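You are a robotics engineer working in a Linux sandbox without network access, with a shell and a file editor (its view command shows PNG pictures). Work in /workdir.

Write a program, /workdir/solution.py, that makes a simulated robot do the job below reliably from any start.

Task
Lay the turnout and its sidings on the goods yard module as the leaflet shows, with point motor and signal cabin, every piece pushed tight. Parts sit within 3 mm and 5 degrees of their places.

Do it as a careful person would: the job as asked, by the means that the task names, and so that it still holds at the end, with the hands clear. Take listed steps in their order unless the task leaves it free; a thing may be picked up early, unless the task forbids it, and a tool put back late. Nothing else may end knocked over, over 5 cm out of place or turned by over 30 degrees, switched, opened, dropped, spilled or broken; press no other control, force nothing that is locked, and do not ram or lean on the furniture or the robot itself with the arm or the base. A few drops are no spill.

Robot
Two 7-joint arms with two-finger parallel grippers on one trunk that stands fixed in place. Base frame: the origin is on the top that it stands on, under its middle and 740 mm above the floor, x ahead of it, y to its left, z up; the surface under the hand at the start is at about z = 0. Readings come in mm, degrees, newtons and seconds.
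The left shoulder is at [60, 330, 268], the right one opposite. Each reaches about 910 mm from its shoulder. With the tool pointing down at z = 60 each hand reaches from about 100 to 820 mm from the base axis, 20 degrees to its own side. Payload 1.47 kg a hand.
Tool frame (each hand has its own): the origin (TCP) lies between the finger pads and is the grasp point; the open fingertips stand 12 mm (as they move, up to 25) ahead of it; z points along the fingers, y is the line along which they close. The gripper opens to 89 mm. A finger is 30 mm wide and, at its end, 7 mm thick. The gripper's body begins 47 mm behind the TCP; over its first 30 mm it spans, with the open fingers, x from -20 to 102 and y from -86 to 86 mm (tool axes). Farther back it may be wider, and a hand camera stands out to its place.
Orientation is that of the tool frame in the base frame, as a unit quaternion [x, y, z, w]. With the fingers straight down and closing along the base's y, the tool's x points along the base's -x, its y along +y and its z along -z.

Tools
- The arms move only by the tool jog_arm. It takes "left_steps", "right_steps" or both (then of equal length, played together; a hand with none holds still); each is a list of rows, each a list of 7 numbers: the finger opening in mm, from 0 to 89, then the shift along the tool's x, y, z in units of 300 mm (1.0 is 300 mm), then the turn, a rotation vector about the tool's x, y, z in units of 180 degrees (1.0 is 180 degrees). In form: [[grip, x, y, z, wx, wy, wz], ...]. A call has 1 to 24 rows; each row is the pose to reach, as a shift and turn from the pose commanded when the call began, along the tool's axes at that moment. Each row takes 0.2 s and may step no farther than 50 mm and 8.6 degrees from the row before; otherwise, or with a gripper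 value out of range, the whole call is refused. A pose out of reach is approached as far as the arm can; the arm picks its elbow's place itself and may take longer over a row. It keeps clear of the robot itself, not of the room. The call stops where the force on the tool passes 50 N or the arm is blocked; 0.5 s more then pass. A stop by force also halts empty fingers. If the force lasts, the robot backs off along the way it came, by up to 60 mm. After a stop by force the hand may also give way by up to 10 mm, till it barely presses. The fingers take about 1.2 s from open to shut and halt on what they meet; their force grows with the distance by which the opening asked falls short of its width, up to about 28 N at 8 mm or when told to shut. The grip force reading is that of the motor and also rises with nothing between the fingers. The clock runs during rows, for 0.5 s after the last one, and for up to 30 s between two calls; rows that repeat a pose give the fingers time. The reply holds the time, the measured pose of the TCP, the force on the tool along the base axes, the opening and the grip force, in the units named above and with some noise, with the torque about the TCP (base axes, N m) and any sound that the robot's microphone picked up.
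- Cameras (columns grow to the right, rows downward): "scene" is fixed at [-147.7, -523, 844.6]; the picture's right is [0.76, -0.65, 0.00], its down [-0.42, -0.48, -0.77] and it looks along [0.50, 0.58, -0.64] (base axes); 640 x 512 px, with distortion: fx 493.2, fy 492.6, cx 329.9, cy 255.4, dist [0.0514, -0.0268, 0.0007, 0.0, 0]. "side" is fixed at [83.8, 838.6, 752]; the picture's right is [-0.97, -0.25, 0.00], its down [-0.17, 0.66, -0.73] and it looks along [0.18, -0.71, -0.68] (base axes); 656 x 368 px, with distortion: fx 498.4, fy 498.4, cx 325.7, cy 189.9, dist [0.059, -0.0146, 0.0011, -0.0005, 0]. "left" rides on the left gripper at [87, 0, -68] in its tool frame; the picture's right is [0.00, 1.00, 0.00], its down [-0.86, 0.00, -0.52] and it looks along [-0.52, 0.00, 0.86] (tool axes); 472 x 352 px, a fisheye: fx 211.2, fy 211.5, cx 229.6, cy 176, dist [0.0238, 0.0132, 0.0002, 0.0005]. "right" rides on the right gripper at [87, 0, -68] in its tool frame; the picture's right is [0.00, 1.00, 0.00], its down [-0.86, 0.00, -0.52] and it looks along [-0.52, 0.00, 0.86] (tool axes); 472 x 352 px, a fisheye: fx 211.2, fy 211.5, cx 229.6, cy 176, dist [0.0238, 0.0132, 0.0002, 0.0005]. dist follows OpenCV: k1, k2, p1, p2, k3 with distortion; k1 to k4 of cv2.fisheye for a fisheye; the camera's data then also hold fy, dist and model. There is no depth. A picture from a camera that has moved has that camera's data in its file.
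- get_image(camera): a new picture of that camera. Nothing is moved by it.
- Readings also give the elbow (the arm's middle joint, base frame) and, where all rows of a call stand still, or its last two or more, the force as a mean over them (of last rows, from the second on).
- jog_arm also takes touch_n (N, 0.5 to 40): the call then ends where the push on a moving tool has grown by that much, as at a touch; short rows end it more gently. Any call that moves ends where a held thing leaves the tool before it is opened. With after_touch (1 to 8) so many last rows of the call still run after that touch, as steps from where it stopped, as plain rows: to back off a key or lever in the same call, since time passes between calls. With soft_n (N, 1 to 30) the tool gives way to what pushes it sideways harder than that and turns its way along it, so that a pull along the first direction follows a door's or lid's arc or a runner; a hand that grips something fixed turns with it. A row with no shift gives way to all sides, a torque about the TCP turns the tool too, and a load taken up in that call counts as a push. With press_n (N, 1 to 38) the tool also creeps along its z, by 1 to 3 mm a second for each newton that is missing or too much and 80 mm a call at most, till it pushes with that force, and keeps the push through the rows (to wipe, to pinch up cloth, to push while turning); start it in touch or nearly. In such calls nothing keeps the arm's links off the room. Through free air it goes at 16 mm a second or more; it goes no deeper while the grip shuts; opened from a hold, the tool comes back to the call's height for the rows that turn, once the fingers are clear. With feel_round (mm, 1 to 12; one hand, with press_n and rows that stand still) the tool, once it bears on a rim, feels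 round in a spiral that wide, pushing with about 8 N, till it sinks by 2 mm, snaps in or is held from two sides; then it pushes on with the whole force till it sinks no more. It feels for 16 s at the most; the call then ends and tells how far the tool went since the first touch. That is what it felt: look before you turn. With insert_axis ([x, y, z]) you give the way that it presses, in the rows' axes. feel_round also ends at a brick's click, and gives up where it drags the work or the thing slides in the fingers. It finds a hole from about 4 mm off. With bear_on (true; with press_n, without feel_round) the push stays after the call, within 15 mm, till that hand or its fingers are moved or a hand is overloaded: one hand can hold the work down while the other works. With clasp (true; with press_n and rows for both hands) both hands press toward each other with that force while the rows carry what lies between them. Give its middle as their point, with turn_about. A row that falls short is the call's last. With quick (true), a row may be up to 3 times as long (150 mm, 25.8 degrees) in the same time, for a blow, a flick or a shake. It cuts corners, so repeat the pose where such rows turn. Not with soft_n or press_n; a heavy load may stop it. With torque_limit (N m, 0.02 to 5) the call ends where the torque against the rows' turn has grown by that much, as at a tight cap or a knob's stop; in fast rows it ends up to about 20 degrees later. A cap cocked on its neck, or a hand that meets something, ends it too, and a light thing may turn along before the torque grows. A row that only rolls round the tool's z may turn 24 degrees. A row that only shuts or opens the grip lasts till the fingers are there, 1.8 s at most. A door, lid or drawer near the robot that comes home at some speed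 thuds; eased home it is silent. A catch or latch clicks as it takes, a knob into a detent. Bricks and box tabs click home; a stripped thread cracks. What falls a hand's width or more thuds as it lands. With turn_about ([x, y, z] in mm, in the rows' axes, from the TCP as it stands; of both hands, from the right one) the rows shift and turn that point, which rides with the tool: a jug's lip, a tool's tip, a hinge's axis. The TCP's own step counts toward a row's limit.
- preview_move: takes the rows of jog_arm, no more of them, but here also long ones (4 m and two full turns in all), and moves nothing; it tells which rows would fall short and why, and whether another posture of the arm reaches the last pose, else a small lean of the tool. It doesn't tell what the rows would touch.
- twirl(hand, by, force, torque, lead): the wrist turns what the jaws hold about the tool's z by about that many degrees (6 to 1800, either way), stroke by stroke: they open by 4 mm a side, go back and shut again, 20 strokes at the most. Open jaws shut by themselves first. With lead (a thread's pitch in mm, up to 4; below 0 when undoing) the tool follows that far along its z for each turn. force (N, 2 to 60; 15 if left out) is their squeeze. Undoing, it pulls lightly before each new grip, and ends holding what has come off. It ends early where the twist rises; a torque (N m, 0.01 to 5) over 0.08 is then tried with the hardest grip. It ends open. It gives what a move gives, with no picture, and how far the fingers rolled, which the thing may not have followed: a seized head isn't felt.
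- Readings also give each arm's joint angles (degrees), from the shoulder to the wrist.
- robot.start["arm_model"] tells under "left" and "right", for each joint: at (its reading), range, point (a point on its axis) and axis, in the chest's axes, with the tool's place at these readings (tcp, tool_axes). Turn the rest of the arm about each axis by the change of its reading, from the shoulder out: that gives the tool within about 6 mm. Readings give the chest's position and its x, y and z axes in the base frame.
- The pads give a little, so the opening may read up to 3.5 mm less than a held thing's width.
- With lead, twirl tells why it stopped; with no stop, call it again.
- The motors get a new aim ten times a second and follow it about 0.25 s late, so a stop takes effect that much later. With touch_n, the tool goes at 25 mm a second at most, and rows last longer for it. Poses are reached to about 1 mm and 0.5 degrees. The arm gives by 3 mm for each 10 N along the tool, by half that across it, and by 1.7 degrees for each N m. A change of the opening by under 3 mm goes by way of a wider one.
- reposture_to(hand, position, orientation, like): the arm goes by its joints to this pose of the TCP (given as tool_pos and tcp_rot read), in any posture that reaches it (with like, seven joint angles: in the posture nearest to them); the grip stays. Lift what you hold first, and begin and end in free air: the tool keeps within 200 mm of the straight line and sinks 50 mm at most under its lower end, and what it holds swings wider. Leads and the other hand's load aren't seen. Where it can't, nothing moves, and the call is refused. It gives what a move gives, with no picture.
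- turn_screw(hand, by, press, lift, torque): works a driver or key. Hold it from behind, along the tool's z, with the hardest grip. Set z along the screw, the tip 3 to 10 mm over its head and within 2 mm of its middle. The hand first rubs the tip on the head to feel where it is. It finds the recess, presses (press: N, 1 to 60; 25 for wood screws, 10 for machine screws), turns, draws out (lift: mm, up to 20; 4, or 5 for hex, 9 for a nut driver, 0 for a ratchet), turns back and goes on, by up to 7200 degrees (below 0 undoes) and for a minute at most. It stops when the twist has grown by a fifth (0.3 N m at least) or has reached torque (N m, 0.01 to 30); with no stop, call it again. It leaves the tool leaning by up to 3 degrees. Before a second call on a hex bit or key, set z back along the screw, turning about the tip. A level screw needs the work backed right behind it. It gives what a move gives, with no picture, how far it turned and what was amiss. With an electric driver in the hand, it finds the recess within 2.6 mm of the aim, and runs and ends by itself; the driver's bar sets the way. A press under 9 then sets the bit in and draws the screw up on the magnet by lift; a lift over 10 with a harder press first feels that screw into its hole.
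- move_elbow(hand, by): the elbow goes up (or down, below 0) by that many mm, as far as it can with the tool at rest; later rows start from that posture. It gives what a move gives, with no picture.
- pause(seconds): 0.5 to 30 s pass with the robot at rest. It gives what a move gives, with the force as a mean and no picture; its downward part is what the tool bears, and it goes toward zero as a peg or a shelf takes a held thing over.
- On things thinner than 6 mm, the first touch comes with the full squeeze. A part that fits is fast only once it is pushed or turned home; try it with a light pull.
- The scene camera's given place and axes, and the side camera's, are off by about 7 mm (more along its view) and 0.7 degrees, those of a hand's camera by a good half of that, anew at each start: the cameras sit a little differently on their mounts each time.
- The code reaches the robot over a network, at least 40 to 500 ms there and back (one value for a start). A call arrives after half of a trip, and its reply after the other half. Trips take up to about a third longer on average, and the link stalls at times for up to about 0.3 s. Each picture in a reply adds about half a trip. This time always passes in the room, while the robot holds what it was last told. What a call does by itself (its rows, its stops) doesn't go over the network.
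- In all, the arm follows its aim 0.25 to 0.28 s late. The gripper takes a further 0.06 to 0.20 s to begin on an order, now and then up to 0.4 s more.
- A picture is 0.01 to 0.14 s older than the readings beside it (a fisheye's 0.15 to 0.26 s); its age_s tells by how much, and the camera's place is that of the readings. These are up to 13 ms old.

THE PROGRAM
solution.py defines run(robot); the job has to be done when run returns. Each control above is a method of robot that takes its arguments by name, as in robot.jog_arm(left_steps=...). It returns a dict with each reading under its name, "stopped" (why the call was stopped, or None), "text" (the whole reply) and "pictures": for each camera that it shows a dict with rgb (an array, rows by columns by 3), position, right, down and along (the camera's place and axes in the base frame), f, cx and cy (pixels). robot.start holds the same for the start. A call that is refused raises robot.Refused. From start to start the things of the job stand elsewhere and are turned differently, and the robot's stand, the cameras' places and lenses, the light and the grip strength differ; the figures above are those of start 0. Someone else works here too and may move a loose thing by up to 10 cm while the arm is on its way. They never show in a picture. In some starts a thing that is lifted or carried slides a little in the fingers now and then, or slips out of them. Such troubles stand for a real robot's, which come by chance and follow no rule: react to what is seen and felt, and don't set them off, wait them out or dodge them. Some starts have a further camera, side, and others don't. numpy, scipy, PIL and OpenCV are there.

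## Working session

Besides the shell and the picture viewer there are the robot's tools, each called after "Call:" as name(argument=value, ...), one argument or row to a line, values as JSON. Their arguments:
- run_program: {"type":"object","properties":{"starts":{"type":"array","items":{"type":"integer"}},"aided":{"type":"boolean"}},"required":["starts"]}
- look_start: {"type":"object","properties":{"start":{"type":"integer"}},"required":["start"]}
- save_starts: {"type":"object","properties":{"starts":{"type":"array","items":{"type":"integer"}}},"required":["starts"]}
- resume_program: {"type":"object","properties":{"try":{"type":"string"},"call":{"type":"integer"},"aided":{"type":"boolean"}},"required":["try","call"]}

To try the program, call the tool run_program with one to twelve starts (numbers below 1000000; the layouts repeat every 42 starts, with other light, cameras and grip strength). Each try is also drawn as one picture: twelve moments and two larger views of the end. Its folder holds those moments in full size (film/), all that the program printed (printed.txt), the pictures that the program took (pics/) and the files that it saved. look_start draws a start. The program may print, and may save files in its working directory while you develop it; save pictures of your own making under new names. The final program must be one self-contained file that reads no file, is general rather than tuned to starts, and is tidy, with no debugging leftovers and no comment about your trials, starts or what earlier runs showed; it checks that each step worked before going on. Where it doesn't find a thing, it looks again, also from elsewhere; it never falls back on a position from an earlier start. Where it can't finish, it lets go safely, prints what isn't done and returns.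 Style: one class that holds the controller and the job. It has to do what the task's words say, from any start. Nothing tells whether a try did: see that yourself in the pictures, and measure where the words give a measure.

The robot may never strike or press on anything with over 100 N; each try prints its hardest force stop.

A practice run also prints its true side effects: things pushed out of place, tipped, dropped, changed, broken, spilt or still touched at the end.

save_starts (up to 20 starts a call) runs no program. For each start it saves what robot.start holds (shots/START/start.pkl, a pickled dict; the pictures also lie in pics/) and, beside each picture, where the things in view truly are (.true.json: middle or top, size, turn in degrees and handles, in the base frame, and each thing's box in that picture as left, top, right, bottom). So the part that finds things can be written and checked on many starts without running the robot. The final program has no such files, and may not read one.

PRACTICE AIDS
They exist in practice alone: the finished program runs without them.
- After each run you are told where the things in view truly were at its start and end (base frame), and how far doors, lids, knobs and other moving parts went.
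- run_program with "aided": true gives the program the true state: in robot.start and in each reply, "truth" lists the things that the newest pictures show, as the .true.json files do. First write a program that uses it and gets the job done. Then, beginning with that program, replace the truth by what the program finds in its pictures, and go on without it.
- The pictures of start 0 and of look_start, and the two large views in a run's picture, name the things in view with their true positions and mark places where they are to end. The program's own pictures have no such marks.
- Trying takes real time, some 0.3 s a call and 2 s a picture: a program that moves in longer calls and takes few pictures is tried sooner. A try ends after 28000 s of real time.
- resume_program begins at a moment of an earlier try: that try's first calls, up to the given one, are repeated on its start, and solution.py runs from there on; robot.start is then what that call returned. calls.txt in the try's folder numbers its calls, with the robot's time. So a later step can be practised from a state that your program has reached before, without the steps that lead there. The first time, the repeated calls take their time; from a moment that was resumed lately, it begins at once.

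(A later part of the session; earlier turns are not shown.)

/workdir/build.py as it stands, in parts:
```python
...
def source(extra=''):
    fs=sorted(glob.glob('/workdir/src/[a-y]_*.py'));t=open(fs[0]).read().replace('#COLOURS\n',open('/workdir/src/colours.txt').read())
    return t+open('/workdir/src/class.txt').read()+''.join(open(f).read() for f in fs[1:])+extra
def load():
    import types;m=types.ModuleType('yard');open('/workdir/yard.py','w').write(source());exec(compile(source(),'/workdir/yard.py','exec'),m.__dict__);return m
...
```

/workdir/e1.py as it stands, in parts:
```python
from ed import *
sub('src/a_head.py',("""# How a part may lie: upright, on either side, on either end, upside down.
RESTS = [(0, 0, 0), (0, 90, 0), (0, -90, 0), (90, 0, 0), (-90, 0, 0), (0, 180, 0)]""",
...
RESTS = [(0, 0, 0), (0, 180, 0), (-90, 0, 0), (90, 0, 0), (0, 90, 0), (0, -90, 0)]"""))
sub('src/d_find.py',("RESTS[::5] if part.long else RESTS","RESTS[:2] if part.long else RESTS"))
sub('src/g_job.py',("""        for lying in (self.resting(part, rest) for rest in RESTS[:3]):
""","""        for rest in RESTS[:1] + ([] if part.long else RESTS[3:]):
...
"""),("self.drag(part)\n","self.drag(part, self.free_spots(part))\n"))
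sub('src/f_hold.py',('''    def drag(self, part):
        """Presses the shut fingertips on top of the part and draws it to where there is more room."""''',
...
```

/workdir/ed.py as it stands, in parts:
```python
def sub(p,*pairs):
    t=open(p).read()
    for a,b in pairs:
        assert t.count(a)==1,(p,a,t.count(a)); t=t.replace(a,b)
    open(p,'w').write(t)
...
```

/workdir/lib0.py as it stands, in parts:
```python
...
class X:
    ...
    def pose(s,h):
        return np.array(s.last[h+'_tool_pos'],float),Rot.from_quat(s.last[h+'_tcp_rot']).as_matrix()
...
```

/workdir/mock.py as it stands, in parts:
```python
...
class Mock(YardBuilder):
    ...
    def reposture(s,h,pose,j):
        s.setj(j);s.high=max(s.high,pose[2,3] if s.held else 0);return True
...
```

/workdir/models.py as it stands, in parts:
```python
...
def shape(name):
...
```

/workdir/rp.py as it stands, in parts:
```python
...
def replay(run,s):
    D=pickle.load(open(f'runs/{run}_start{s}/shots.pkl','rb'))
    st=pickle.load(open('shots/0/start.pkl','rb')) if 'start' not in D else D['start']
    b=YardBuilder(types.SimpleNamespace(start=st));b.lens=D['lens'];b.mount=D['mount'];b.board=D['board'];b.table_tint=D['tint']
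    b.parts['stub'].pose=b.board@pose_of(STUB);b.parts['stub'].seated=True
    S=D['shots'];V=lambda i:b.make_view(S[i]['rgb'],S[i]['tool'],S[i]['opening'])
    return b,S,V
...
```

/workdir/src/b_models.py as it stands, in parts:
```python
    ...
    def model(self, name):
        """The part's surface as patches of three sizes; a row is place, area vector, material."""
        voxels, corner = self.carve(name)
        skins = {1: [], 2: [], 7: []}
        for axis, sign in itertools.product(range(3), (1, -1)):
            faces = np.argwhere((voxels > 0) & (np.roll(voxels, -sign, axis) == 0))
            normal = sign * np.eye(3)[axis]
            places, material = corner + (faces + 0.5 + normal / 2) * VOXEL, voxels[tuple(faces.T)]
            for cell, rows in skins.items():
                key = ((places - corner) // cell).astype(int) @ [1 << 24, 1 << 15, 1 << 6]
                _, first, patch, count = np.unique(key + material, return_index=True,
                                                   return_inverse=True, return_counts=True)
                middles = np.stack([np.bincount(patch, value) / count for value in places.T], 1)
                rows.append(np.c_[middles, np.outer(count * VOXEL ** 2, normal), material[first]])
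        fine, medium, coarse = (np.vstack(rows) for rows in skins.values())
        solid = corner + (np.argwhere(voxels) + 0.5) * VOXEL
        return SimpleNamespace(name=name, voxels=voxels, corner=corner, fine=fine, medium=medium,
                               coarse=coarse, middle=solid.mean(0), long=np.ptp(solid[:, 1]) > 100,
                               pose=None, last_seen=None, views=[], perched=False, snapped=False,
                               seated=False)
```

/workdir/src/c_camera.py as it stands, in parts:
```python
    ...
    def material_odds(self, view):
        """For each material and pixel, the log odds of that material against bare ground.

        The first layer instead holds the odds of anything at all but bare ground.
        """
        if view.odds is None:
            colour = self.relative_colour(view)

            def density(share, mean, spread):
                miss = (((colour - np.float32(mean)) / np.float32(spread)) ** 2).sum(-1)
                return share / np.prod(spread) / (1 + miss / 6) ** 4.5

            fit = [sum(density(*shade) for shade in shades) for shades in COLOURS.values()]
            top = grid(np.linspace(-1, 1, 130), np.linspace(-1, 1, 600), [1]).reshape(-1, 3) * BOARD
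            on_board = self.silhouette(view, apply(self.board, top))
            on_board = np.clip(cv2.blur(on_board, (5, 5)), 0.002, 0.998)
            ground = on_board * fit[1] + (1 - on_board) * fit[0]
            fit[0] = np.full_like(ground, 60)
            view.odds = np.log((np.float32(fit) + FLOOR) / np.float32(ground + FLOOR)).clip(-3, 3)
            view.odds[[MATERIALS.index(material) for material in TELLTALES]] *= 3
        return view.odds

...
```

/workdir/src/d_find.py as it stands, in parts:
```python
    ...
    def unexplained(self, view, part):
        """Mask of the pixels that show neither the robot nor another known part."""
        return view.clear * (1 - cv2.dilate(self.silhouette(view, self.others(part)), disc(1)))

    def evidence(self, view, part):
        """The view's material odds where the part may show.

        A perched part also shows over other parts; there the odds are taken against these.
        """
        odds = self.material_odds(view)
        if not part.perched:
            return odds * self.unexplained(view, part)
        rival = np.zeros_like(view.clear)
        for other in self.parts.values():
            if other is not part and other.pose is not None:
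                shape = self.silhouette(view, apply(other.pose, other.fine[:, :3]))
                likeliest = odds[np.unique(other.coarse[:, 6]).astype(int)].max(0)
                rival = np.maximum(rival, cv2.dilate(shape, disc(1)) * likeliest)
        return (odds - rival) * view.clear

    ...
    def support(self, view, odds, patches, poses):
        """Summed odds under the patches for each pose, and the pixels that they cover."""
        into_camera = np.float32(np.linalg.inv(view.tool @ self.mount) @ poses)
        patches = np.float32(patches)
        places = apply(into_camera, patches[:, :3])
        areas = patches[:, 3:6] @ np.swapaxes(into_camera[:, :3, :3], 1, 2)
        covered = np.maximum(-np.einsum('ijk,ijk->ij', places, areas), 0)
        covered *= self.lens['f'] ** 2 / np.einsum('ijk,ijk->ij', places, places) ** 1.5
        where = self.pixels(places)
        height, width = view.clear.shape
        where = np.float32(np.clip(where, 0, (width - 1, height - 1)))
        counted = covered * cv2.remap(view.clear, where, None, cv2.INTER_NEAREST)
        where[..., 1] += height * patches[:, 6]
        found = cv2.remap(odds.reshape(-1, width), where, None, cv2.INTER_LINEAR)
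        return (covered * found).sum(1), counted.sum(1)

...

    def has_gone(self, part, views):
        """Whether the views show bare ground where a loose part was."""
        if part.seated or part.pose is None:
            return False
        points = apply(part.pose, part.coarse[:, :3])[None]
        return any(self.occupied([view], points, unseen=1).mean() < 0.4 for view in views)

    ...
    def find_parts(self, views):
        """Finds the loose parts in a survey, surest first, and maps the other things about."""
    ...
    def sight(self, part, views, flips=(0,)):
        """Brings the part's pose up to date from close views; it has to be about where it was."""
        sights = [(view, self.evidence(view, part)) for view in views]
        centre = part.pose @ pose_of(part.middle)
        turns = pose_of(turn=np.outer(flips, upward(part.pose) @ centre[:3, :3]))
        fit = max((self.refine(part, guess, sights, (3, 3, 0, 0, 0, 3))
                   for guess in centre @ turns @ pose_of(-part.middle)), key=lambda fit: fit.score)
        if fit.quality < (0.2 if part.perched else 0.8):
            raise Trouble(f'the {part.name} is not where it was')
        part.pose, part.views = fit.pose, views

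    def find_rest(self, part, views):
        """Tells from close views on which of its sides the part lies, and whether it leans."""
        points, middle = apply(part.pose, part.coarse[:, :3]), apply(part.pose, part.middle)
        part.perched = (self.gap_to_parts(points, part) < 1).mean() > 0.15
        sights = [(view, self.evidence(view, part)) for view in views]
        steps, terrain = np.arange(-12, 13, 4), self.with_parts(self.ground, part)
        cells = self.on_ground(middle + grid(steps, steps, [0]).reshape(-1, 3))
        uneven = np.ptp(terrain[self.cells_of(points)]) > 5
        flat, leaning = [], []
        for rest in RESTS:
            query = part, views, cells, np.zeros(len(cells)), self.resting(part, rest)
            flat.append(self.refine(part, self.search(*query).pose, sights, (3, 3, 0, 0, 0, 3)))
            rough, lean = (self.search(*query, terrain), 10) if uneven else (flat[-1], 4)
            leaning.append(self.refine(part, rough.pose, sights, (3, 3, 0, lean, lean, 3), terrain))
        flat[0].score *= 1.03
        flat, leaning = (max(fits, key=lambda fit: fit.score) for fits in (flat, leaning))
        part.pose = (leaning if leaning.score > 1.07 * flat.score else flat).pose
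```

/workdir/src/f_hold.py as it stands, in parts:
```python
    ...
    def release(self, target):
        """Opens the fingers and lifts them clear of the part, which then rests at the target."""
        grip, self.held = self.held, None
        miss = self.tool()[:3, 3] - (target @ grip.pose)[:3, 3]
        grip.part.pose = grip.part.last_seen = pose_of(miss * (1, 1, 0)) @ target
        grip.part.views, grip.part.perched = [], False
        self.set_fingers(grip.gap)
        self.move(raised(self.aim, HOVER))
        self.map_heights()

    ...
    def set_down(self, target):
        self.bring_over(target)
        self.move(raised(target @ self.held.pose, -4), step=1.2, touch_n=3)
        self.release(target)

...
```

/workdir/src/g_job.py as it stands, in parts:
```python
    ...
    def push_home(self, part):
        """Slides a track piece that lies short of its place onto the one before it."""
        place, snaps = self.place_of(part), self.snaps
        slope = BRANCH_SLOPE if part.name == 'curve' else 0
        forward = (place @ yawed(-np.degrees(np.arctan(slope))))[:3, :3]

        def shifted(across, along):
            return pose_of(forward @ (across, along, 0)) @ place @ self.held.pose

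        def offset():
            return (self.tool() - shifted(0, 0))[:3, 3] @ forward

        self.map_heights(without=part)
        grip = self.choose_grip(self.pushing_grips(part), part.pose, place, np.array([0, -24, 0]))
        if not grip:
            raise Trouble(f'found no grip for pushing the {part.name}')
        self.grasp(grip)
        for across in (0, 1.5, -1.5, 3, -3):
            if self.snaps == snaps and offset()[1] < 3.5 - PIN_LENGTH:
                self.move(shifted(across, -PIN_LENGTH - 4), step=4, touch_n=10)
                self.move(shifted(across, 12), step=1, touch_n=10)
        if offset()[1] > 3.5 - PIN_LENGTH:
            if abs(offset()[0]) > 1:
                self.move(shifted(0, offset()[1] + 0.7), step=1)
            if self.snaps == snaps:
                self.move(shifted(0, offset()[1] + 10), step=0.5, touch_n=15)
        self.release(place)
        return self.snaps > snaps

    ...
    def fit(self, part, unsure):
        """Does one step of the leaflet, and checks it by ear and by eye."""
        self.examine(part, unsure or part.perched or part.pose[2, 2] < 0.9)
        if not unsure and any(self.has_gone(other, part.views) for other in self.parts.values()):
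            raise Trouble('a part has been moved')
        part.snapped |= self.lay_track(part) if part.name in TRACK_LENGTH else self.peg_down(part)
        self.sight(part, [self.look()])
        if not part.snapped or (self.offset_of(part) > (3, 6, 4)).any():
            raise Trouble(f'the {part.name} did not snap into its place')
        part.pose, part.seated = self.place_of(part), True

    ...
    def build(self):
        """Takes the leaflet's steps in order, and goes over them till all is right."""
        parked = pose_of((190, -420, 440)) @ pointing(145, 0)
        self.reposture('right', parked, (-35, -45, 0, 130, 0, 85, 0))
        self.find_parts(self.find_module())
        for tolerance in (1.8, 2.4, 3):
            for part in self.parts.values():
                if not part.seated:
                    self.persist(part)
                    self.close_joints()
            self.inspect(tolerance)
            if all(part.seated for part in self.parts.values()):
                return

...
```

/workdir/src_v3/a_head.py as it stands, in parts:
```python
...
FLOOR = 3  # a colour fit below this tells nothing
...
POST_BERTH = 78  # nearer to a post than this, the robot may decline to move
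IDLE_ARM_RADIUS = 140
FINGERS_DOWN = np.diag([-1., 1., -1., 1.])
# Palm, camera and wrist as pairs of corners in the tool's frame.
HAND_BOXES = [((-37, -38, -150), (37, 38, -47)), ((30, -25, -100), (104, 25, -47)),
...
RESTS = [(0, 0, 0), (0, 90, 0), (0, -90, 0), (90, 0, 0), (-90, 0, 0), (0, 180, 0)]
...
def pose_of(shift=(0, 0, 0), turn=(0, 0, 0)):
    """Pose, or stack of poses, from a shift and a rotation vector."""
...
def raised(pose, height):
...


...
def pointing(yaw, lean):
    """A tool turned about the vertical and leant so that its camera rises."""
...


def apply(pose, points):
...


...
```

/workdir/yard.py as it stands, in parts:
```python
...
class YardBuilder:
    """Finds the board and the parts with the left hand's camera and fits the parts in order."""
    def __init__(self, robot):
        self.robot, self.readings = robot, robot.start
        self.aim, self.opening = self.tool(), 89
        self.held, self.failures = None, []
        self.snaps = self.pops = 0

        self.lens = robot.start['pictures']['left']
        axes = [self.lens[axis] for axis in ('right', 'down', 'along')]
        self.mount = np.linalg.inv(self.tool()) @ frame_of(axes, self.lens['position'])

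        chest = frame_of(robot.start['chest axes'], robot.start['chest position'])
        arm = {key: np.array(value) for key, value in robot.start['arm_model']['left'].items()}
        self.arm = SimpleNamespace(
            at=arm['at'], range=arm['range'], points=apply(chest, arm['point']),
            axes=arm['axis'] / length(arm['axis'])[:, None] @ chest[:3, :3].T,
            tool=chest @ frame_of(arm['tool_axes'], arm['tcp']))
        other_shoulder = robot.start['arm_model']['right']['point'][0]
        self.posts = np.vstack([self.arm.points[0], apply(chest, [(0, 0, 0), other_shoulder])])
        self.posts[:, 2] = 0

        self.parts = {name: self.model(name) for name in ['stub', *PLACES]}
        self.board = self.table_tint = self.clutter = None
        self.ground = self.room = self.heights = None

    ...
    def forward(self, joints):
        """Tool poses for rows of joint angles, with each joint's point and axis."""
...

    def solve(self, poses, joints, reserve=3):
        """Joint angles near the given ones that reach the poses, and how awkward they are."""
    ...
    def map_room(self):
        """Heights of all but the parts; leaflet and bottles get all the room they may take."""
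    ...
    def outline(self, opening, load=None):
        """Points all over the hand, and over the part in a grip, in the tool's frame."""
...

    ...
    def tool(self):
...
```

```bash
cd /workdir; cat > solution.py <<'EOF'
import cv2
def run(robot):
    print('\n'.join(l for l in robot.start['text'].splitlines() if not l.startswith('left')))
    for c in ('right','scene','side'):
        try:
            p=robot.get_image(camera=c)['pictures'][c]; cv2.imwrite(f'my_{c}.png',p['rgb'][...,::-1]); print(c,p['position'])
        except Exception as e: print(c,e)
EOF
```

```text
(no output)
```

Call:
resume_program(
  try="034_start50",
  call=1,
)

```text
start 50: the program ran to its end; ended at 7 s after 3 calls; force stops 1, the hardest at 50 N; side effects: none; picture: runs/036_start50/film.png
truly, at the start (base frame, mm): feeder track section middle [196.0, 614.0, 10.0], turned 11.0 degrees; turnout section middle [338.0, 545.0, 9.0], turned -4.0 degrees; level crossing section middle [266.0, 465.0, 9.0], turned 6.0 degrees; red buffer stop middle [193.0, 390.0, 13.0], turned -20.0 degrees; curved track section middle [342.0, 287.0, 9.0], turned 16.0 degrees; concrete buffer stop middle [226.0, 233.0, 14.0], turned 12.0 degrees; point motor middle [106.0, 579.0, 9.0], turned -149.0 degrees; signal cabin middle [181.0, 503.0, 23.0], turned -32.0 degrees; viaduct leaflet middle [684.0, -157.0, 133.0], turned -90.0 degrees; pier footing middle [365.0, 26.0, 11.0], turned -91.0 degrees; pier footing middle [365.0, -37.0, 11.0], turned -93.0 degrees; pier footing middle [365.0, 87.0, 11.0], turned -91.0 degrees; pier cap middle [365.0, -99.0, 9.0], turned -87.0 degrees; girder span middle [297.0, 35.0, 8.0], turned -92.0 degrees; girder span middle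 [297.0, -94.0, 8.0], turned -93.0 degrees; stone abutment middle [250.0, 86.0, 31.0], turned 94.0 degrees
truly, at the end (base frame, mm): feeder track section middle [196.0, 614.0, 10.0], turned 11.0 degrees; turnout section middle [338.0, 545.0, 9.0], turned -4.0 degrees; level crossing section middle [266.0, 465.0, 9.0], turned 6.0 degrees; red buffer stop middle [193.0, 390.0, 13.0], turned -20.0 degrees; curved track section middle [342.0, 287.0, 9.0], turned 16.0 degrees; concrete buffer stop middle [226.0, 233.0, 14.0], turned 12.0 degrees; point motor middle [106.0, 579.0, 9.0], turned -149.0 degrees; signal cabin middle [181.0, 503.0, 23.0], turned -32.0 degrees; grey cleaning caddy middle [187.0, 915.0, 12.0], turned -90.0 degrees
clock: 4.9
right_tool_pos: [241.0, -418.0, 446.8]
right_tcp_rot: [0.993, -0.111, -0.003, 0.027]
right_wrist_force: [0.6, -0.3, 1.1]
right_torque: [-0.04, 0.01, 0.0]
right_opening: 88.6
right_grasp_force: 0.0
right_joint angles: [-28.7, -46.6, 3.0, 117.5, -0.9, 108.3, -14.2]
right_elbow: [-91.4, -246.1, 507.3]
chest position: [0.1, 0.2, 267.9]
chest axes: [[1.0, -0.0001, 0.0], [0.0001, 1.0, 0.0], [0.0, 0.0, 1.0]]
stops so far: 1, the hardest at 50 N
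stopped (right hand): the force on the tool passed its limit at 50 N (the readings are from after the stop); the commanded pose is now the measured one
right [ 327.  -434.1  514. ]
scene [-931.5 1786.5 1425. ]
side [ -85.  1354.9  980.2]
```

```bash
cd /workdir; python - <<'EOF'
import cv2,numpy as np
a=[cv2.imread(f'runs/036_start50/my_{c}.png') for c in ('right','scene','side')]
print([i.shape for i in a])
a=[cv2.resize(i,(int(i.shape[1]*520/i.shape[0]),520)) for i in a]
cv2.imwrite('v/m.png',np.hstack(a))
EOF
python - <<'EOF'
import pickle,glob,numpy as np
for s in range(0,30):
    st=pickle.load(open(f'/workdir/shots/{s}/start.pkl','rb'));print(s,np.round(st['pictures']['scene']['position']).astype(int).tolist(),end='; ')
EOF
```

```text
[(352, 472, 3), (512, 640, 3), (368, 656, 3)]
0 [-148, -523, 845]; 1 [-23, -164, 892]; 2 [-278, -367, 692]; 3 [506, 1426, 847]; 4 [547, 893, 855]; 5 [114, 1041, 792]; 6 [645, 761, 854]; 7 [-226, -357, 742]; 8 [145, 936, 922]; 9 [34, -202, 874]; 10 [496, -459, 731]; 11 [-383, -408, 1083]; 12 [-238, -371, 647]; 13 [-80, 1332, 812]; 14 [-146, -364, 803]; 15 [508, 989, 804]; 16 [280, 1000, 830]; 17 [127, 1135, 696]; 18 [-235, -255, 741]; 19 [169, 965, 876]; 20 [264, 1044, 805]; 21 [130, 1079, 697]; 22 [-158, -241, 916]; 23 [-51, -311, 866]; 24 [-55, -253, 842]; 25 [-182, -337, 686]; 26 [-190, -305, 664]; 27 [47, 928, 704]; 28 [618, 935, 768]; 29 [71, 799, 742]; 
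```

View /workdir/v/m.png

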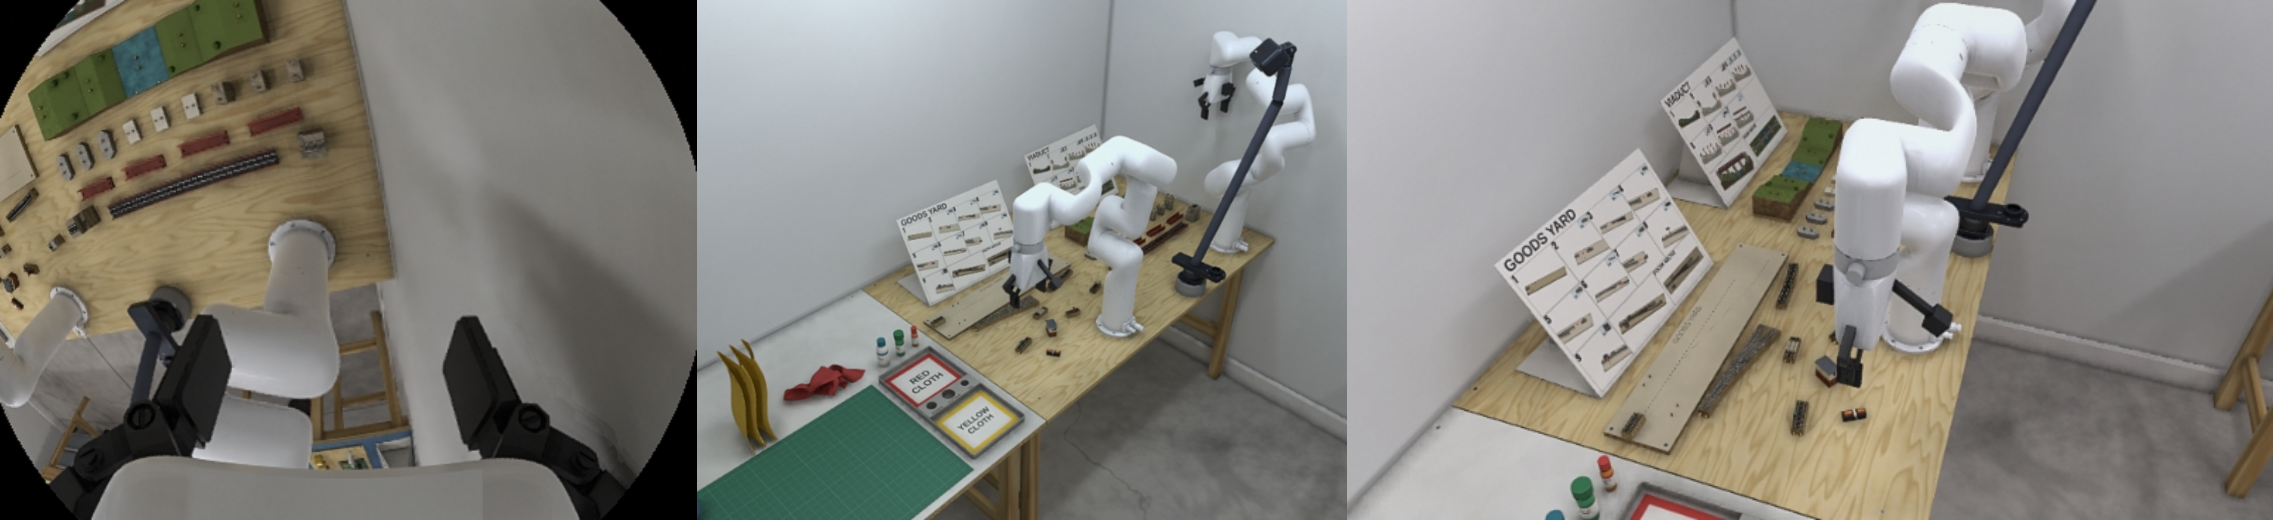

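```bash
cd /workdir; python - <<'EOF'
from ed import *
sub('src/b_models.py',("pose=None, last_seen=None, views=[], perched=False, snapped=False,\n                               seated=False)","pose=None, last_seen=None, perched=False, snapped=False,\n                               seated=False)"))
sub('src/class.txt',("self.held, self.failures = None, []","self.held, self.failures, self.close_views = None, [], []"))
sub('src/d_find.py',("part.pose, part.views = fit.pose, views","part.pose, self.close_views = fit.pose, views"),
('''        """The view's material odds where the part may show.
''','''        """The view's material odds, in thousandths, where the part may show.
'''),
("return odds * self.unexplained(view, part)","return np.int16(odds * (1000 * self.unexplained(view, part)))"),
("return (odds - rival) * view.clear","return np.int16((odds - rival) * (1000 * view.clear))"),
("return (covered * found).sum(1), counted.sum(1)","return (covered * found).sum(1) / 1000, counted.sum(1)"),
("""        for rest in RESTS:
            query""","""        for rest in RESTS:
            if part.long and (rest[0] != 0) != (abs(part.pose[2, 1]) > 0.7):
                continue
            query"""))
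sub('src/c_camera.py',("""            fit[0] = np.full_like(ground, 60)
            view.odds = np.log((np.float32(fit) + FLOOR) / np.float32(ground + FLOOR)).clip(-3, 3)
""","""            view.odds = np.array([np.float16(np.log((layer + FLOOR) / (ground + FLOOR)).clip(-3, 3))
                                  for layer in [60, *fit[1:]]])
"""),("return share / np.prod(spread) / (1 + miss / 6) ** 4.5","return np.float32(share / np.prod(spread)) / (1 + miss / 6) ** 4.5"))
sub('src/f_hold.py',("part.pose, part.views\n","part.pose, self.close_views\n"),("grip.part.views, grip.part.perched = [], False","self.close_views, grip.part.perched = [], False"))
sub('src/g_job.py',("""        if not unsure and any(self.has_gone(other, part.views) for other in self.parts.values()):
""","""        if not unsure and any(map(self.has_gone, self.parts.values())):
"""),
("""        parked = pose_of((190, -420, 440)) @ pointing(145, 0)
        self.reposture('right', parked, (-35, -45, 0, 130, 0, 85, 0))
""","""        self.reposture('right', pose_of((260, -300, 540)) @ pointing(-90, 0), PARKED)
"""),
("""        if self.snaps == snaps:
            self.set_down(""","""        if self.snaps == snaps:
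            self.held.pose = np.linalg.inv(raised(place, 2)) @ self.tool()
            self.set_down("""))
sub('src/d_find.py',('''    def has_gone(self, part, views):
        """Whether the views show''','''    def has_gone(self, part):
        """Whether the latest close views show'''),("< 0.4 for view in views)","< 0.4 for view in self.close_views)"))
sub('src/a_head.py',("IDLE_ARM_RADIUS = 140\n","IDLE_ARM_RADIUS = 140\nPARKED = (0, 0, 0, 0, 0, 0, 0)  # joint angles of the idle right arm, raised over its own foot\n"))
EOF
grep -n "\.views" src/* dev.py mock.py
cat > t26.py <<'EOF'
from off import *
import types,copy
st=pickle.load(open('shots/8/start.pkl','rb'));st=dict(st,arm_model=dict(left=st['arm_model']['right'],right=st['arm_model']['left']))
b=YardBuilder(types.SimpleNamespace(start=st));np.set_printoptions(suppress=True,precision=0)
for z in (480,540):
    P=pose_of((260,-300,z))@pointing(-90,0);j,c=b.solve(P[None],(8,-20,0,80,0,100,-78));print(j,c);print(b.forward(j)[1][0][[1,3,5]])
for s in (0,7,8,14,24):
    j0=pickle.load(open(f'shots/{s}/start.pkl','rb'))['right_joint angles'];T,pts,_=b.forward(np.linspace(j0,j[0],20));H=apply(T,b.outline(89));print(s,'hand y',H[...,1].min().round(),'z',H[...,2].min().round(),H[0,:,2].min().round(),'x',H[...,0].max().round(),H[0,:,0].max().round(),'links y',pts[...,1].min().round())
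EOF
export OMP_NUM_THREADS=1; python t26.py
cat > t27.py <<'EOF'
from rp import *
rss=lambda:resource.getrusage(0).ru_maxrss//1000
print('import',rss());b,S,V=replay('034',26);print('init',rss());b.map_room();t=time.time()
b.find_parts([V(i) for i in range(7)]);print('find',rss(),time.time()-t,[np.round(p.pose[:2,3],1).tolist() for p in b.parts.values()])
EOF
python t27.py; grep FOUND runs/034_start26/log.txt
```

```text
[[  8. -42.   0. 109.   0. 113. -82.]] [0.]
[[  60. -330.  268.]
 [ -96. -352.  520.]
 [ 185. -311.  727.]]
[[  8. -35.   0.  92.   0. 122. -82.]] [0.]
[[  60. -330.  268.]
 [ -62. -347.  539.]
 [ 185. -311.  787.]]
0 hand y -500.0 z 325.0 325.0 x 600.0 600.0 links y -538.0
7 hand y -350.0 z 262.0 262.0 x 583.0 583.0 links y -354.0
8 hand y -350.0 z 230.0 230.0 x 562.0 556.0 links y -354.0
14 hand y -350.0 z 286.0 286.0 x 458.0 439.0 links y -372.0
24 hand y -350.0 z 329.0 329.0 x 470.0 434.0 links y -367.0
import 94
init 205
find 309 14.36536192893982 [[455.8, 552.1], [155.4, 515.8], [315.5, 490.9], [339.4, 225.7], [223.1, 183.4], [313.5, 139.2], [193.6, 51.8], [211.1, 399.0], [150.3, 169.6]]
FOUND board [439.9 267.6] 0.02 fee(162.9 488.3 15.3) tur(303.3 375.2 0.6) lev(349.7 203.5 24.8) red(222.1 163.9 -2.7) cur(330.0 74.7 21.9) con(203.9 35.3 32.0) poi(215.1 404.1 -127.9) sig(150.3 169.6 138.2)
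```

```bash
cd /workdir && grep -n "PARKED" -r src/ && wc -l src/* && cat src/a_head.py
```

```text
src/g_job.py:208:        self.reposture('right', pose_of((260, -300, 540)) @ pointing(-90, 0), PARKED)
src/a_head.py:53:PARKED = (0, 0, 0, 0, 0, 0, 0)  # joint angles of the idle right arm, raised over its own foot
  138 src/a_head.py
   86 src/b_models.py
  175 src/c_camera.py
   27 src/class.txt
   33 src/colours.txt
  248 src/d_find.py
  254 src/e_arm.py
  177 src/f_hold.py
  227 src/g_job.py
 1365 total
"""Lays the goods yard module with the left arm: six track pieces, point motor, signal cabin.

Lengths are in mm, angles in degrees, poses are 4 x 4 matrices in the robot's base frame.
The board's frame has its origin under its middle, x towards its far edge and y towards its
fixed stub. Each part's own frame has these same axes once the part is in its place; a track
piece has its origin under the middle of the end that carries the pins.
"""
import itertools
from types import SimpleNamespace

import cv2
import numpy as np
from scipy.optimize import least_squares
from scipy.spatial import cKDTree
from scipy.spatial.transform import Rotation

# The leaflet's steps in order, each with the part's place on the board.
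PLACES = {
    'feeder': (16, 240.5),
    'turnout': (16, 176.5),
    'level crossing': (16, -61.5),
    'red buffer stop': (16, -117.5),
    'curve': (-11.1, -61.5),
    'concrete buffer stop': (-28, -201.5),
    'point motor': (49, 160.7),
    'signal cabin': (-32, 205.1),
}
LAST_CHECKS = ['red buffer stop', 'concrete buffer stop', 'point motor', 'signal cabin']
TRACK_LENGTH = {'stub': 44, 'feeder': 64, 'turnout': 238, 'level crossing': 56,
                'red buffer stop': 46, 'curve': 140, 'concrete buffer stop': 46}
TRACK_HEIGHT = 17
BRANCH_SLOPE = 1 / 6
PIN_LENGTH = 7
BOARD = np.array([62, 285, 12])  # half width, half length, thickness
SCREWS = [(x, y, 12.2) for x in (-52, 52) for y in (-275, 275)]
PEGS = [(x, y + side, 14.3) for x, y in (PLACES['point motor'], PLACES['signal cabin'])
        for side in (-11, 11)]
STUB = (16, 284.5, 12)
VOXEL = 0.5

#COLOURS
MATERIALS = list(COLOURS)
TELLTALES = ['brass', 'green', 'red', 'yellow', 'rod']  # small, so they count threefold
FLOOR = 3  # a colour fit below this tells nothing

# The height map covers this corner and so many cells of 1 mm.
MAP_CORNER, MAP_SIZE = np.array([[-200, -500], [950, 1500]])
MARGINS = (1, 3, 6, 12)  # a pose's clearance is the number of these that it keeps sideways
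CLUTTER_HEIGHT = 65  # taken for the things that are not of this job
POST_RADIUS = 64  # of the arms' feet and the trunk's pole
POST_BERTH = 78  # nearer to a post than this, the robot may decline to move
IDLE_ARM_RADIUS = 140
PARKED = (0, 0, 0, 0, 0, 0, 0)  # joint angles of the idle right arm, raised over its own foot
FINGERS_DOWN = np.diag([-1., 1., -1., 1.])
# Palm, camera and wrist as pairs of corners in the tool's frame.
HAND_BOXES = [((-37, -38, -150), (37, 38, -47)), ((30, -25, -100), (104, 25, -47)),
              ((-50, -50, -250), (50, 50, -150))]
CLEARANCE = 12  # under the hand and its load on their way
HOVER = 60
RUN_UP = 26
ATTEMPTS = 9
TIP_HEIGHTS = (2.5, 6.5, 9.5)  # of the fingertips over the ground, from a deep to a shallow grip
# How a part may lie: upright, on either side, on either end, upside down.
RESTS = [(0, 0, 0), (0, 90, 0), (0, -90, 0), (90, 0, 0), (-90, 0, 0), (0, 180, 0)]
# How a part may be put down on its way, and from what height if the fingers are then under it.
STOPOVERS = [(RESTS[0], 0), (RESTS[0], 10), (RESTS[1], 6), (RESTS[2], 6), (RESTS[3], 0)]
LEANS = (0, 15, -15, 30, -30, 45, 60)
BOARD_STANDS = [(-270, -90), (-250, 170), (225, 170), (215, 100), (245, -90), (195, -40)]  # y, yaw


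class Trouble(Exception):
    """A step did not go as planned."""


def pose_of(shift=(0, 0, 0), turn=(0, 0, 0)):
    """Pose, or stack of poses, from a shift and a rotation vector."""
    shift, turn = np.broadcast_arrays(np.asarray(shift, float), np.asarray(turn, float))
    pose = np.zeros(shift.shape[:-1] + (4, 4))
    rotation = Rotation.from_rotvec(np.radians(turn).reshape(-1, 3)).as_matrix()
    pose[..., :3, :3] = rotation.reshape(shift.shape + (3,))
    pose[..., :3, 3], pose[..., 3, 3] = shift, 1
    return pose


def frame_of(axes, origin):
    return pose_of(origin, turn_of(np.transpose(axes)))


def turn_of(pose):
    return Rotation.from_matrix(pose[..., :3, :3]).as_rotvec(degrees=True)


def yawed(angle):
    return pose_of(turn=np.multiply.outer(angle, (0, 0, 1)))


def raised(pose, height):
    return pose_of(np.multiply.outer(height, (0, 0, 1))) @ pose


def upward(pose):
    """That one of the pose's axes, or their opposites, which points up the most."""
    return max([*pose[:3, :3].T, *-pose[:3, :3].T], key=lambda axis: axis[2])


def pointing(yaw, lean):
    """A tool turned about the vertical and leant so that its camera rises."""
    return yawed(yaw) @ pose_of(turn=np.multiply.outer(lean, (0, 1, 0))) @ FINGERS_DOWN


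def apply(pose, points):
    return np.atleast_2d(points) @ np.swapaxes(pose[..., :3, :3], -1, -2) + pose[..., None, :3, 3]


def length(vectors):
    return np.linalg.norm(vectors, axis=-1)


def distance(first, second):
    """How far two poses are apart, counting a degree as a millimetre."""
    change = np.linalg.inv(first) @ second
    return np.hypot(length(change[:3, 3]), length(turn_of(change)))


def grid(*axes):
    return np.stack(np.meshgrid(*axes, indexing='ij'), -1)


def fill(box, spacing):
    """Points all over a box that is given by two corners."""
    axes = [np.linspace(low, high, int(abs(high - low) / spacing) + 2) for low, high in zip(*box)]
    return grid(*axes).reshape(-1, 3)


def disc(radius):
    return cv2.getStructuringElement(cv2.MORPH_ELLIPSE, (2 * radius + 1,) * 2)
```

```bash
cd /workdir && cat src/g_job.py
```

```text
    # ---------------------------------------------------------------- the job

    def place_of(self, part):
        return self.board @ pose_of((*PLACES[part.name], BOARD[2]))

    def survey(self, attempt):
        """Views of the whole work top, from somewhere else with each attempt."""
        self.set_fingers(89)
        x, z = ((290, 300), (250, 270), (330, 280))[attempt % 3]
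        views = self.look_from([((x, y, z), -90) for y in np.linspace(720, -60, 7)])
        if len(views) < 4:
            raise Trouble('the work top could not be surveyed')
        return views

    def find_module(self):
        """Finds the board, and gives the survey in which it was found."""
        for attempt in range(3):
            self.board = None
            self.map_room()
            views = self.survey(attempt)
            self.find_table_tint(views)
            if not self.find_board(views):
                continue
            self.map_room()
            stands = [(apply(self.board, (0, y, 220))[0], yaw) for y, yaw in BOARD_STANDS]
            if self.calibrate(views + self.look_from(stands)):
                self.parts['stub'].pose = self.board @ pose_of(STUB)
                self.parts['stub'].seated = True
                return views
        raise Trouble('the board was not found')

    def free_spots(self, part):
        """Places on the table or the board with room all round for the part, nearest first."""
        spots = grid(np.arange(-110, -260, -25), np.arange(-280, 281, 25), [0]).reshape(-1, 3)
        spots = np.vstack([spots, grid([0], (-100, -150, -200), [BOARD[2]]).reshape(-1, 3)])
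        spots = apply(self.board, spots)
        spots = spots[length(spots[:, None] - self.posts).min(1) > 210]
        reach = length((part.coarse[:, :3] - part.middle)[:, :2]).max()
        around = fill(((-45, -reach - 20, 5), (45, reach + 20, 5)), 8)
        spots = spots[self.clearance(pose_of(spots), around) > 1]
        return spots[np.argsort(length(spots - part.pose[:3, 3]))]

    def detour(self, part, grips, target):
        """The best grip for a way to the target by a free spot, upright there if possible."""
        spots, best = self.free_spots(part), None
        for rest, height in STOPOVERS:
            lying = raised(self.resting(part, rest), height)
            yaws = (0, 180) if part.long and rest != RESTS[3] else range(0, 360, 90)
            stops = [pose_of(spot, (0, 0, yaw)) @ lying
                     for spot in spots[::len(spots) // 5 + 1] for yaw in yaws]
            options = [self.choose_grip(grips, part.pose, stop, part.middle) for stop in stops]
            later_grips = self.carrying_grips(part, lying)
            righting = np.linalg.inv(lying) @ raised(self.resting(part), STOPOVERS[1][1])
            for grip in sorted(filter(None, options), key=lambda grip: grip.cost):
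                if not best or grip.cost + 2 < best.cost:
                    goal = grip.target @ righting if any(rest) else target
                    later = self.choose_grip(later_grips, grip.target, goal, part.middle)
                    grip.cost += later.cost if later else 40
                    best = min(best or grip, grip, key=lambda grip: grip.cost)
            if best and (best.cost < 40 or part.pose[2, 2] > 0.7):
                break
        return best

    def take(self, part, target):
        """Grasps the part so that it can go to the target, after moving it aside if need be."""
        for moves in range(4):
            self.map_heights(without=part)
            grips = self.carrying_grips(part, part.pose)
            grip = self.choose_grip(grips, part.pose, target, part.middle)
            aside = None
            if not grip or grip.cost > 6 and not moves:
                aside = self.detour(part, grips, target)
            if grip and (not aside or grip.cost < aside.cost):
                return self.grasp(grip)
            if aside:
                self.grasp(aside)
                self.set_down(aside.target)
                self.failures.append(aside.target @ aside.pose)
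            else:
                self.drag(part, self.free_spots(part))
            self.examine(part, unsure=True)
        raise Trouble(f'found no grip on the {part.name}')

    def push_home(self, part):
        """Slides a track piece that lies short of its place onto the one before it."""
        place, snaps = self.place_of(part), self.snaps
        slope = BRANCH_SLOPE if part.name == 'curve' else 0
        forward = (place @ yawed(-np.degrees(np.arctan(slope))))[:3, :3]

        def shifted(across, along):
            return pose_of(forward @ (across, along, 0)) @ place @ self.held.pose

        def offset():
            return (self.tool() - shifted(0, 0))[:3, 3] @ forward

        self.map_heights(without=part)
        grip = self.choose_grip(self.pushing_grips(part), part.pose, place, np.array([0, -24, 0]))
        if not grip:
            raise Trouble(f'found no grip for pushing the {part.name}')
        self.grasp(grip)
        for across in (0, 1.5, -1.5, 3, -3):
            if self.snaps == snaps and offset()[1] < 3.5 - PIN_LENGTH:
                self.move(shifted(across, -PIN_LENGTH - 4), step=4, touch_n=10)
                self.move(shifted(across, 12), step=1, touch_n=10)
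        if offset()[1] > 3.5 - PIN_LENGTH:
            if abs(offset()[0]) > 1:
                self.move(shifted(0, offset()[1] + 0.7), step=1)
            if self.snaps == snaps:
                self.move(shifted(0, offset()[1] + 10), step=0.5, touch_n=15)
        self.release(place)
        return self.snaps > snaps

    def lay_track(self, part):
        """Sets a track piece down short of its place, and pushes it home from there."""
        slope = BRANCH_SLOPE if part.name == 'curve' else 0
        run_up = self.place_of(part) @ pose_of((-slope * RUN_UP, -RUN_UP, 0))
        miss = np.linalg.inv(run_up) @ part.pose
        (across, along, _), turn = miss[:3, 3], length(turn_of(miss))
        if abs(across - slope * along) > 6 or not -20 < along < RUN_UP + 4 or turn > 8:
            self.take(part, run_up)
            self.set_down(run_up)
        return self.push_home(part)

    def peg_down(self, part):
        """Presses the motor or the cabin onto its pegs, or else sets it down beside them."""
        place = self.place_of(part)
        self.take(part, place)
        self.bring_over(place)
        snaps, pose = self.snaps, place @ self.held.pose
        self.move(raised(pose, 9), step=4, touch_n=3)
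        self.move(raised(pose, -7), step=1, touch_n=10)
        if self.snaps == snaps:
            self.act('jog_arm', left_steps=[[self.opening, 0, 0, 0, 0, 0, 0]] * 2, press_n=15,
                     feel_round=4, insert_axis=(-self.aim[2, :3]).tolist())
            self.aim = self.tool()
        if self.snaps == snaps:
            self.held.pose = np.linalg.inv(raised(place, 2)) @ self.tool()
            self.set_down(place @ pose_of((0, -55, 0)))
            return False
        self.release(place)
        return True

    def examine(self, part, unsure):
        """Looks at the part from both sides, to tell just how it lies."""
        views = [self.look_at(part, side) for side in (-1, 1)]
        if unsure:
            self.find_rest(part, views)
        self.sight(part, views, flips=(0, 180))
        if np.mean([self.crowding(view, part, part.pose) for view in views]) > 0.45:
            raise Trouble(f'something else was taken for the {part.name}')

    def offset_of(self, part):
        """How far the part's middle is from its place, across and along the board, and its turn."""
        miss = np.linalg.inv(self.place_of(part)) @ part.pose
        return np.abs([*(apply(miss, part.middle)[0] - part.middle)[:2], length(turn_of(miss))])

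    def fit(self, part, unsure):
        """Does one step of the leaflet, and checks it by ear and by eye."""
        self.examine(part, unsure or part.perched or part.pose[2, 2] < 0.9)
        if not unsure and any(map(self.has_gone, self.parts.values())):
            raise Trouble('a part has been moved')
        part.snapped |= self.lay_track(part) if part.name in TRACK_LENGTH else self.peg_down(part)
        self.sight(part, [self.look()])
        if not part.snapped or (self.offset_of(part) > (3, 6, 4)).any():
            raise Trouble(f'the {part.name} did not snap into its place')
        part.pose, part.seated = self.place_of(part), True

    def persist(self, part):
        """Fits the part; after any trouble it lets go, looks anew and tries again."""
        for attempt in range(ATTEMPTS):
            try:
                if attempt:
                    self.let_go()
                    self.find_parts(self.survey(attempt))
                if part.pose is None:
                    raise Trouble(f'the {part.name} was not found')
                return self.fit(part, unsure=attempt > 0)
            except Trouble as trouble:
                print(f'Looking again: {trouble}.')
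        raise Trouble(f'the {part.name} could not be fitted')

    def close_joints(self):
        """Pushes the laid track home piece by piece, till each joint that popped is shut again."""
        for part in self.parts.values():
            if self.pops and part.snapped and part.name in TRACK_LENGTH:
                try:
                    self.sight(part, [self.look_at(part, -1)])
                    shut = self.push_home(part)
                    self.pops -= shut
                except Trouble as trouble:
                    print(f'Passing on: {trouble}.')
                    self.let_go()
                part.pose = self.place_of(part)

    def inspect(self, tolerance):
        """Looks at both ends of the track and at the pegged parts, and unseats what is off."""
        for part in map(self.parts.get, LAST_CHECKS):
            try:
                self.examine(part, unsure=False)
                across = tolerance if part.name in TRACK_LENGTH else 3
                part.seated = (self.offset_of(part) < (across, 3, 5)).all()
            except Trouble:
                part.seated = False

    def build(self):
        """Takes the leaflet's steps in order, and goes over them till all is right."""
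        self.reposture('right', pose_of((260, -300, 540)) @ pointing(-90, 0), PARKED)
        self.find_parts(self.find_module())
        for tolerance in (1.8, 2.4, 3):
            for part in self.parts.values():
                if not part.seated:
                    self.persist(part)
                    self.close_joints()
            self.inspect(tolerance)
            if all(part.seated for part in self.parts.values()):
                return

    def run(self):
        try:
            self.build()
        except Trouble as trouble:
            print(f'Giving up: {trouble}.')
        self.let_go()
        missing = [name for name in PLACES if not self.parts[name].seated]
        missing += ['a joint that popped open'] * self.pops
        print(f'Not done: {", ".join(missing)}.' if missing else 'The goods yard is laid.')
```

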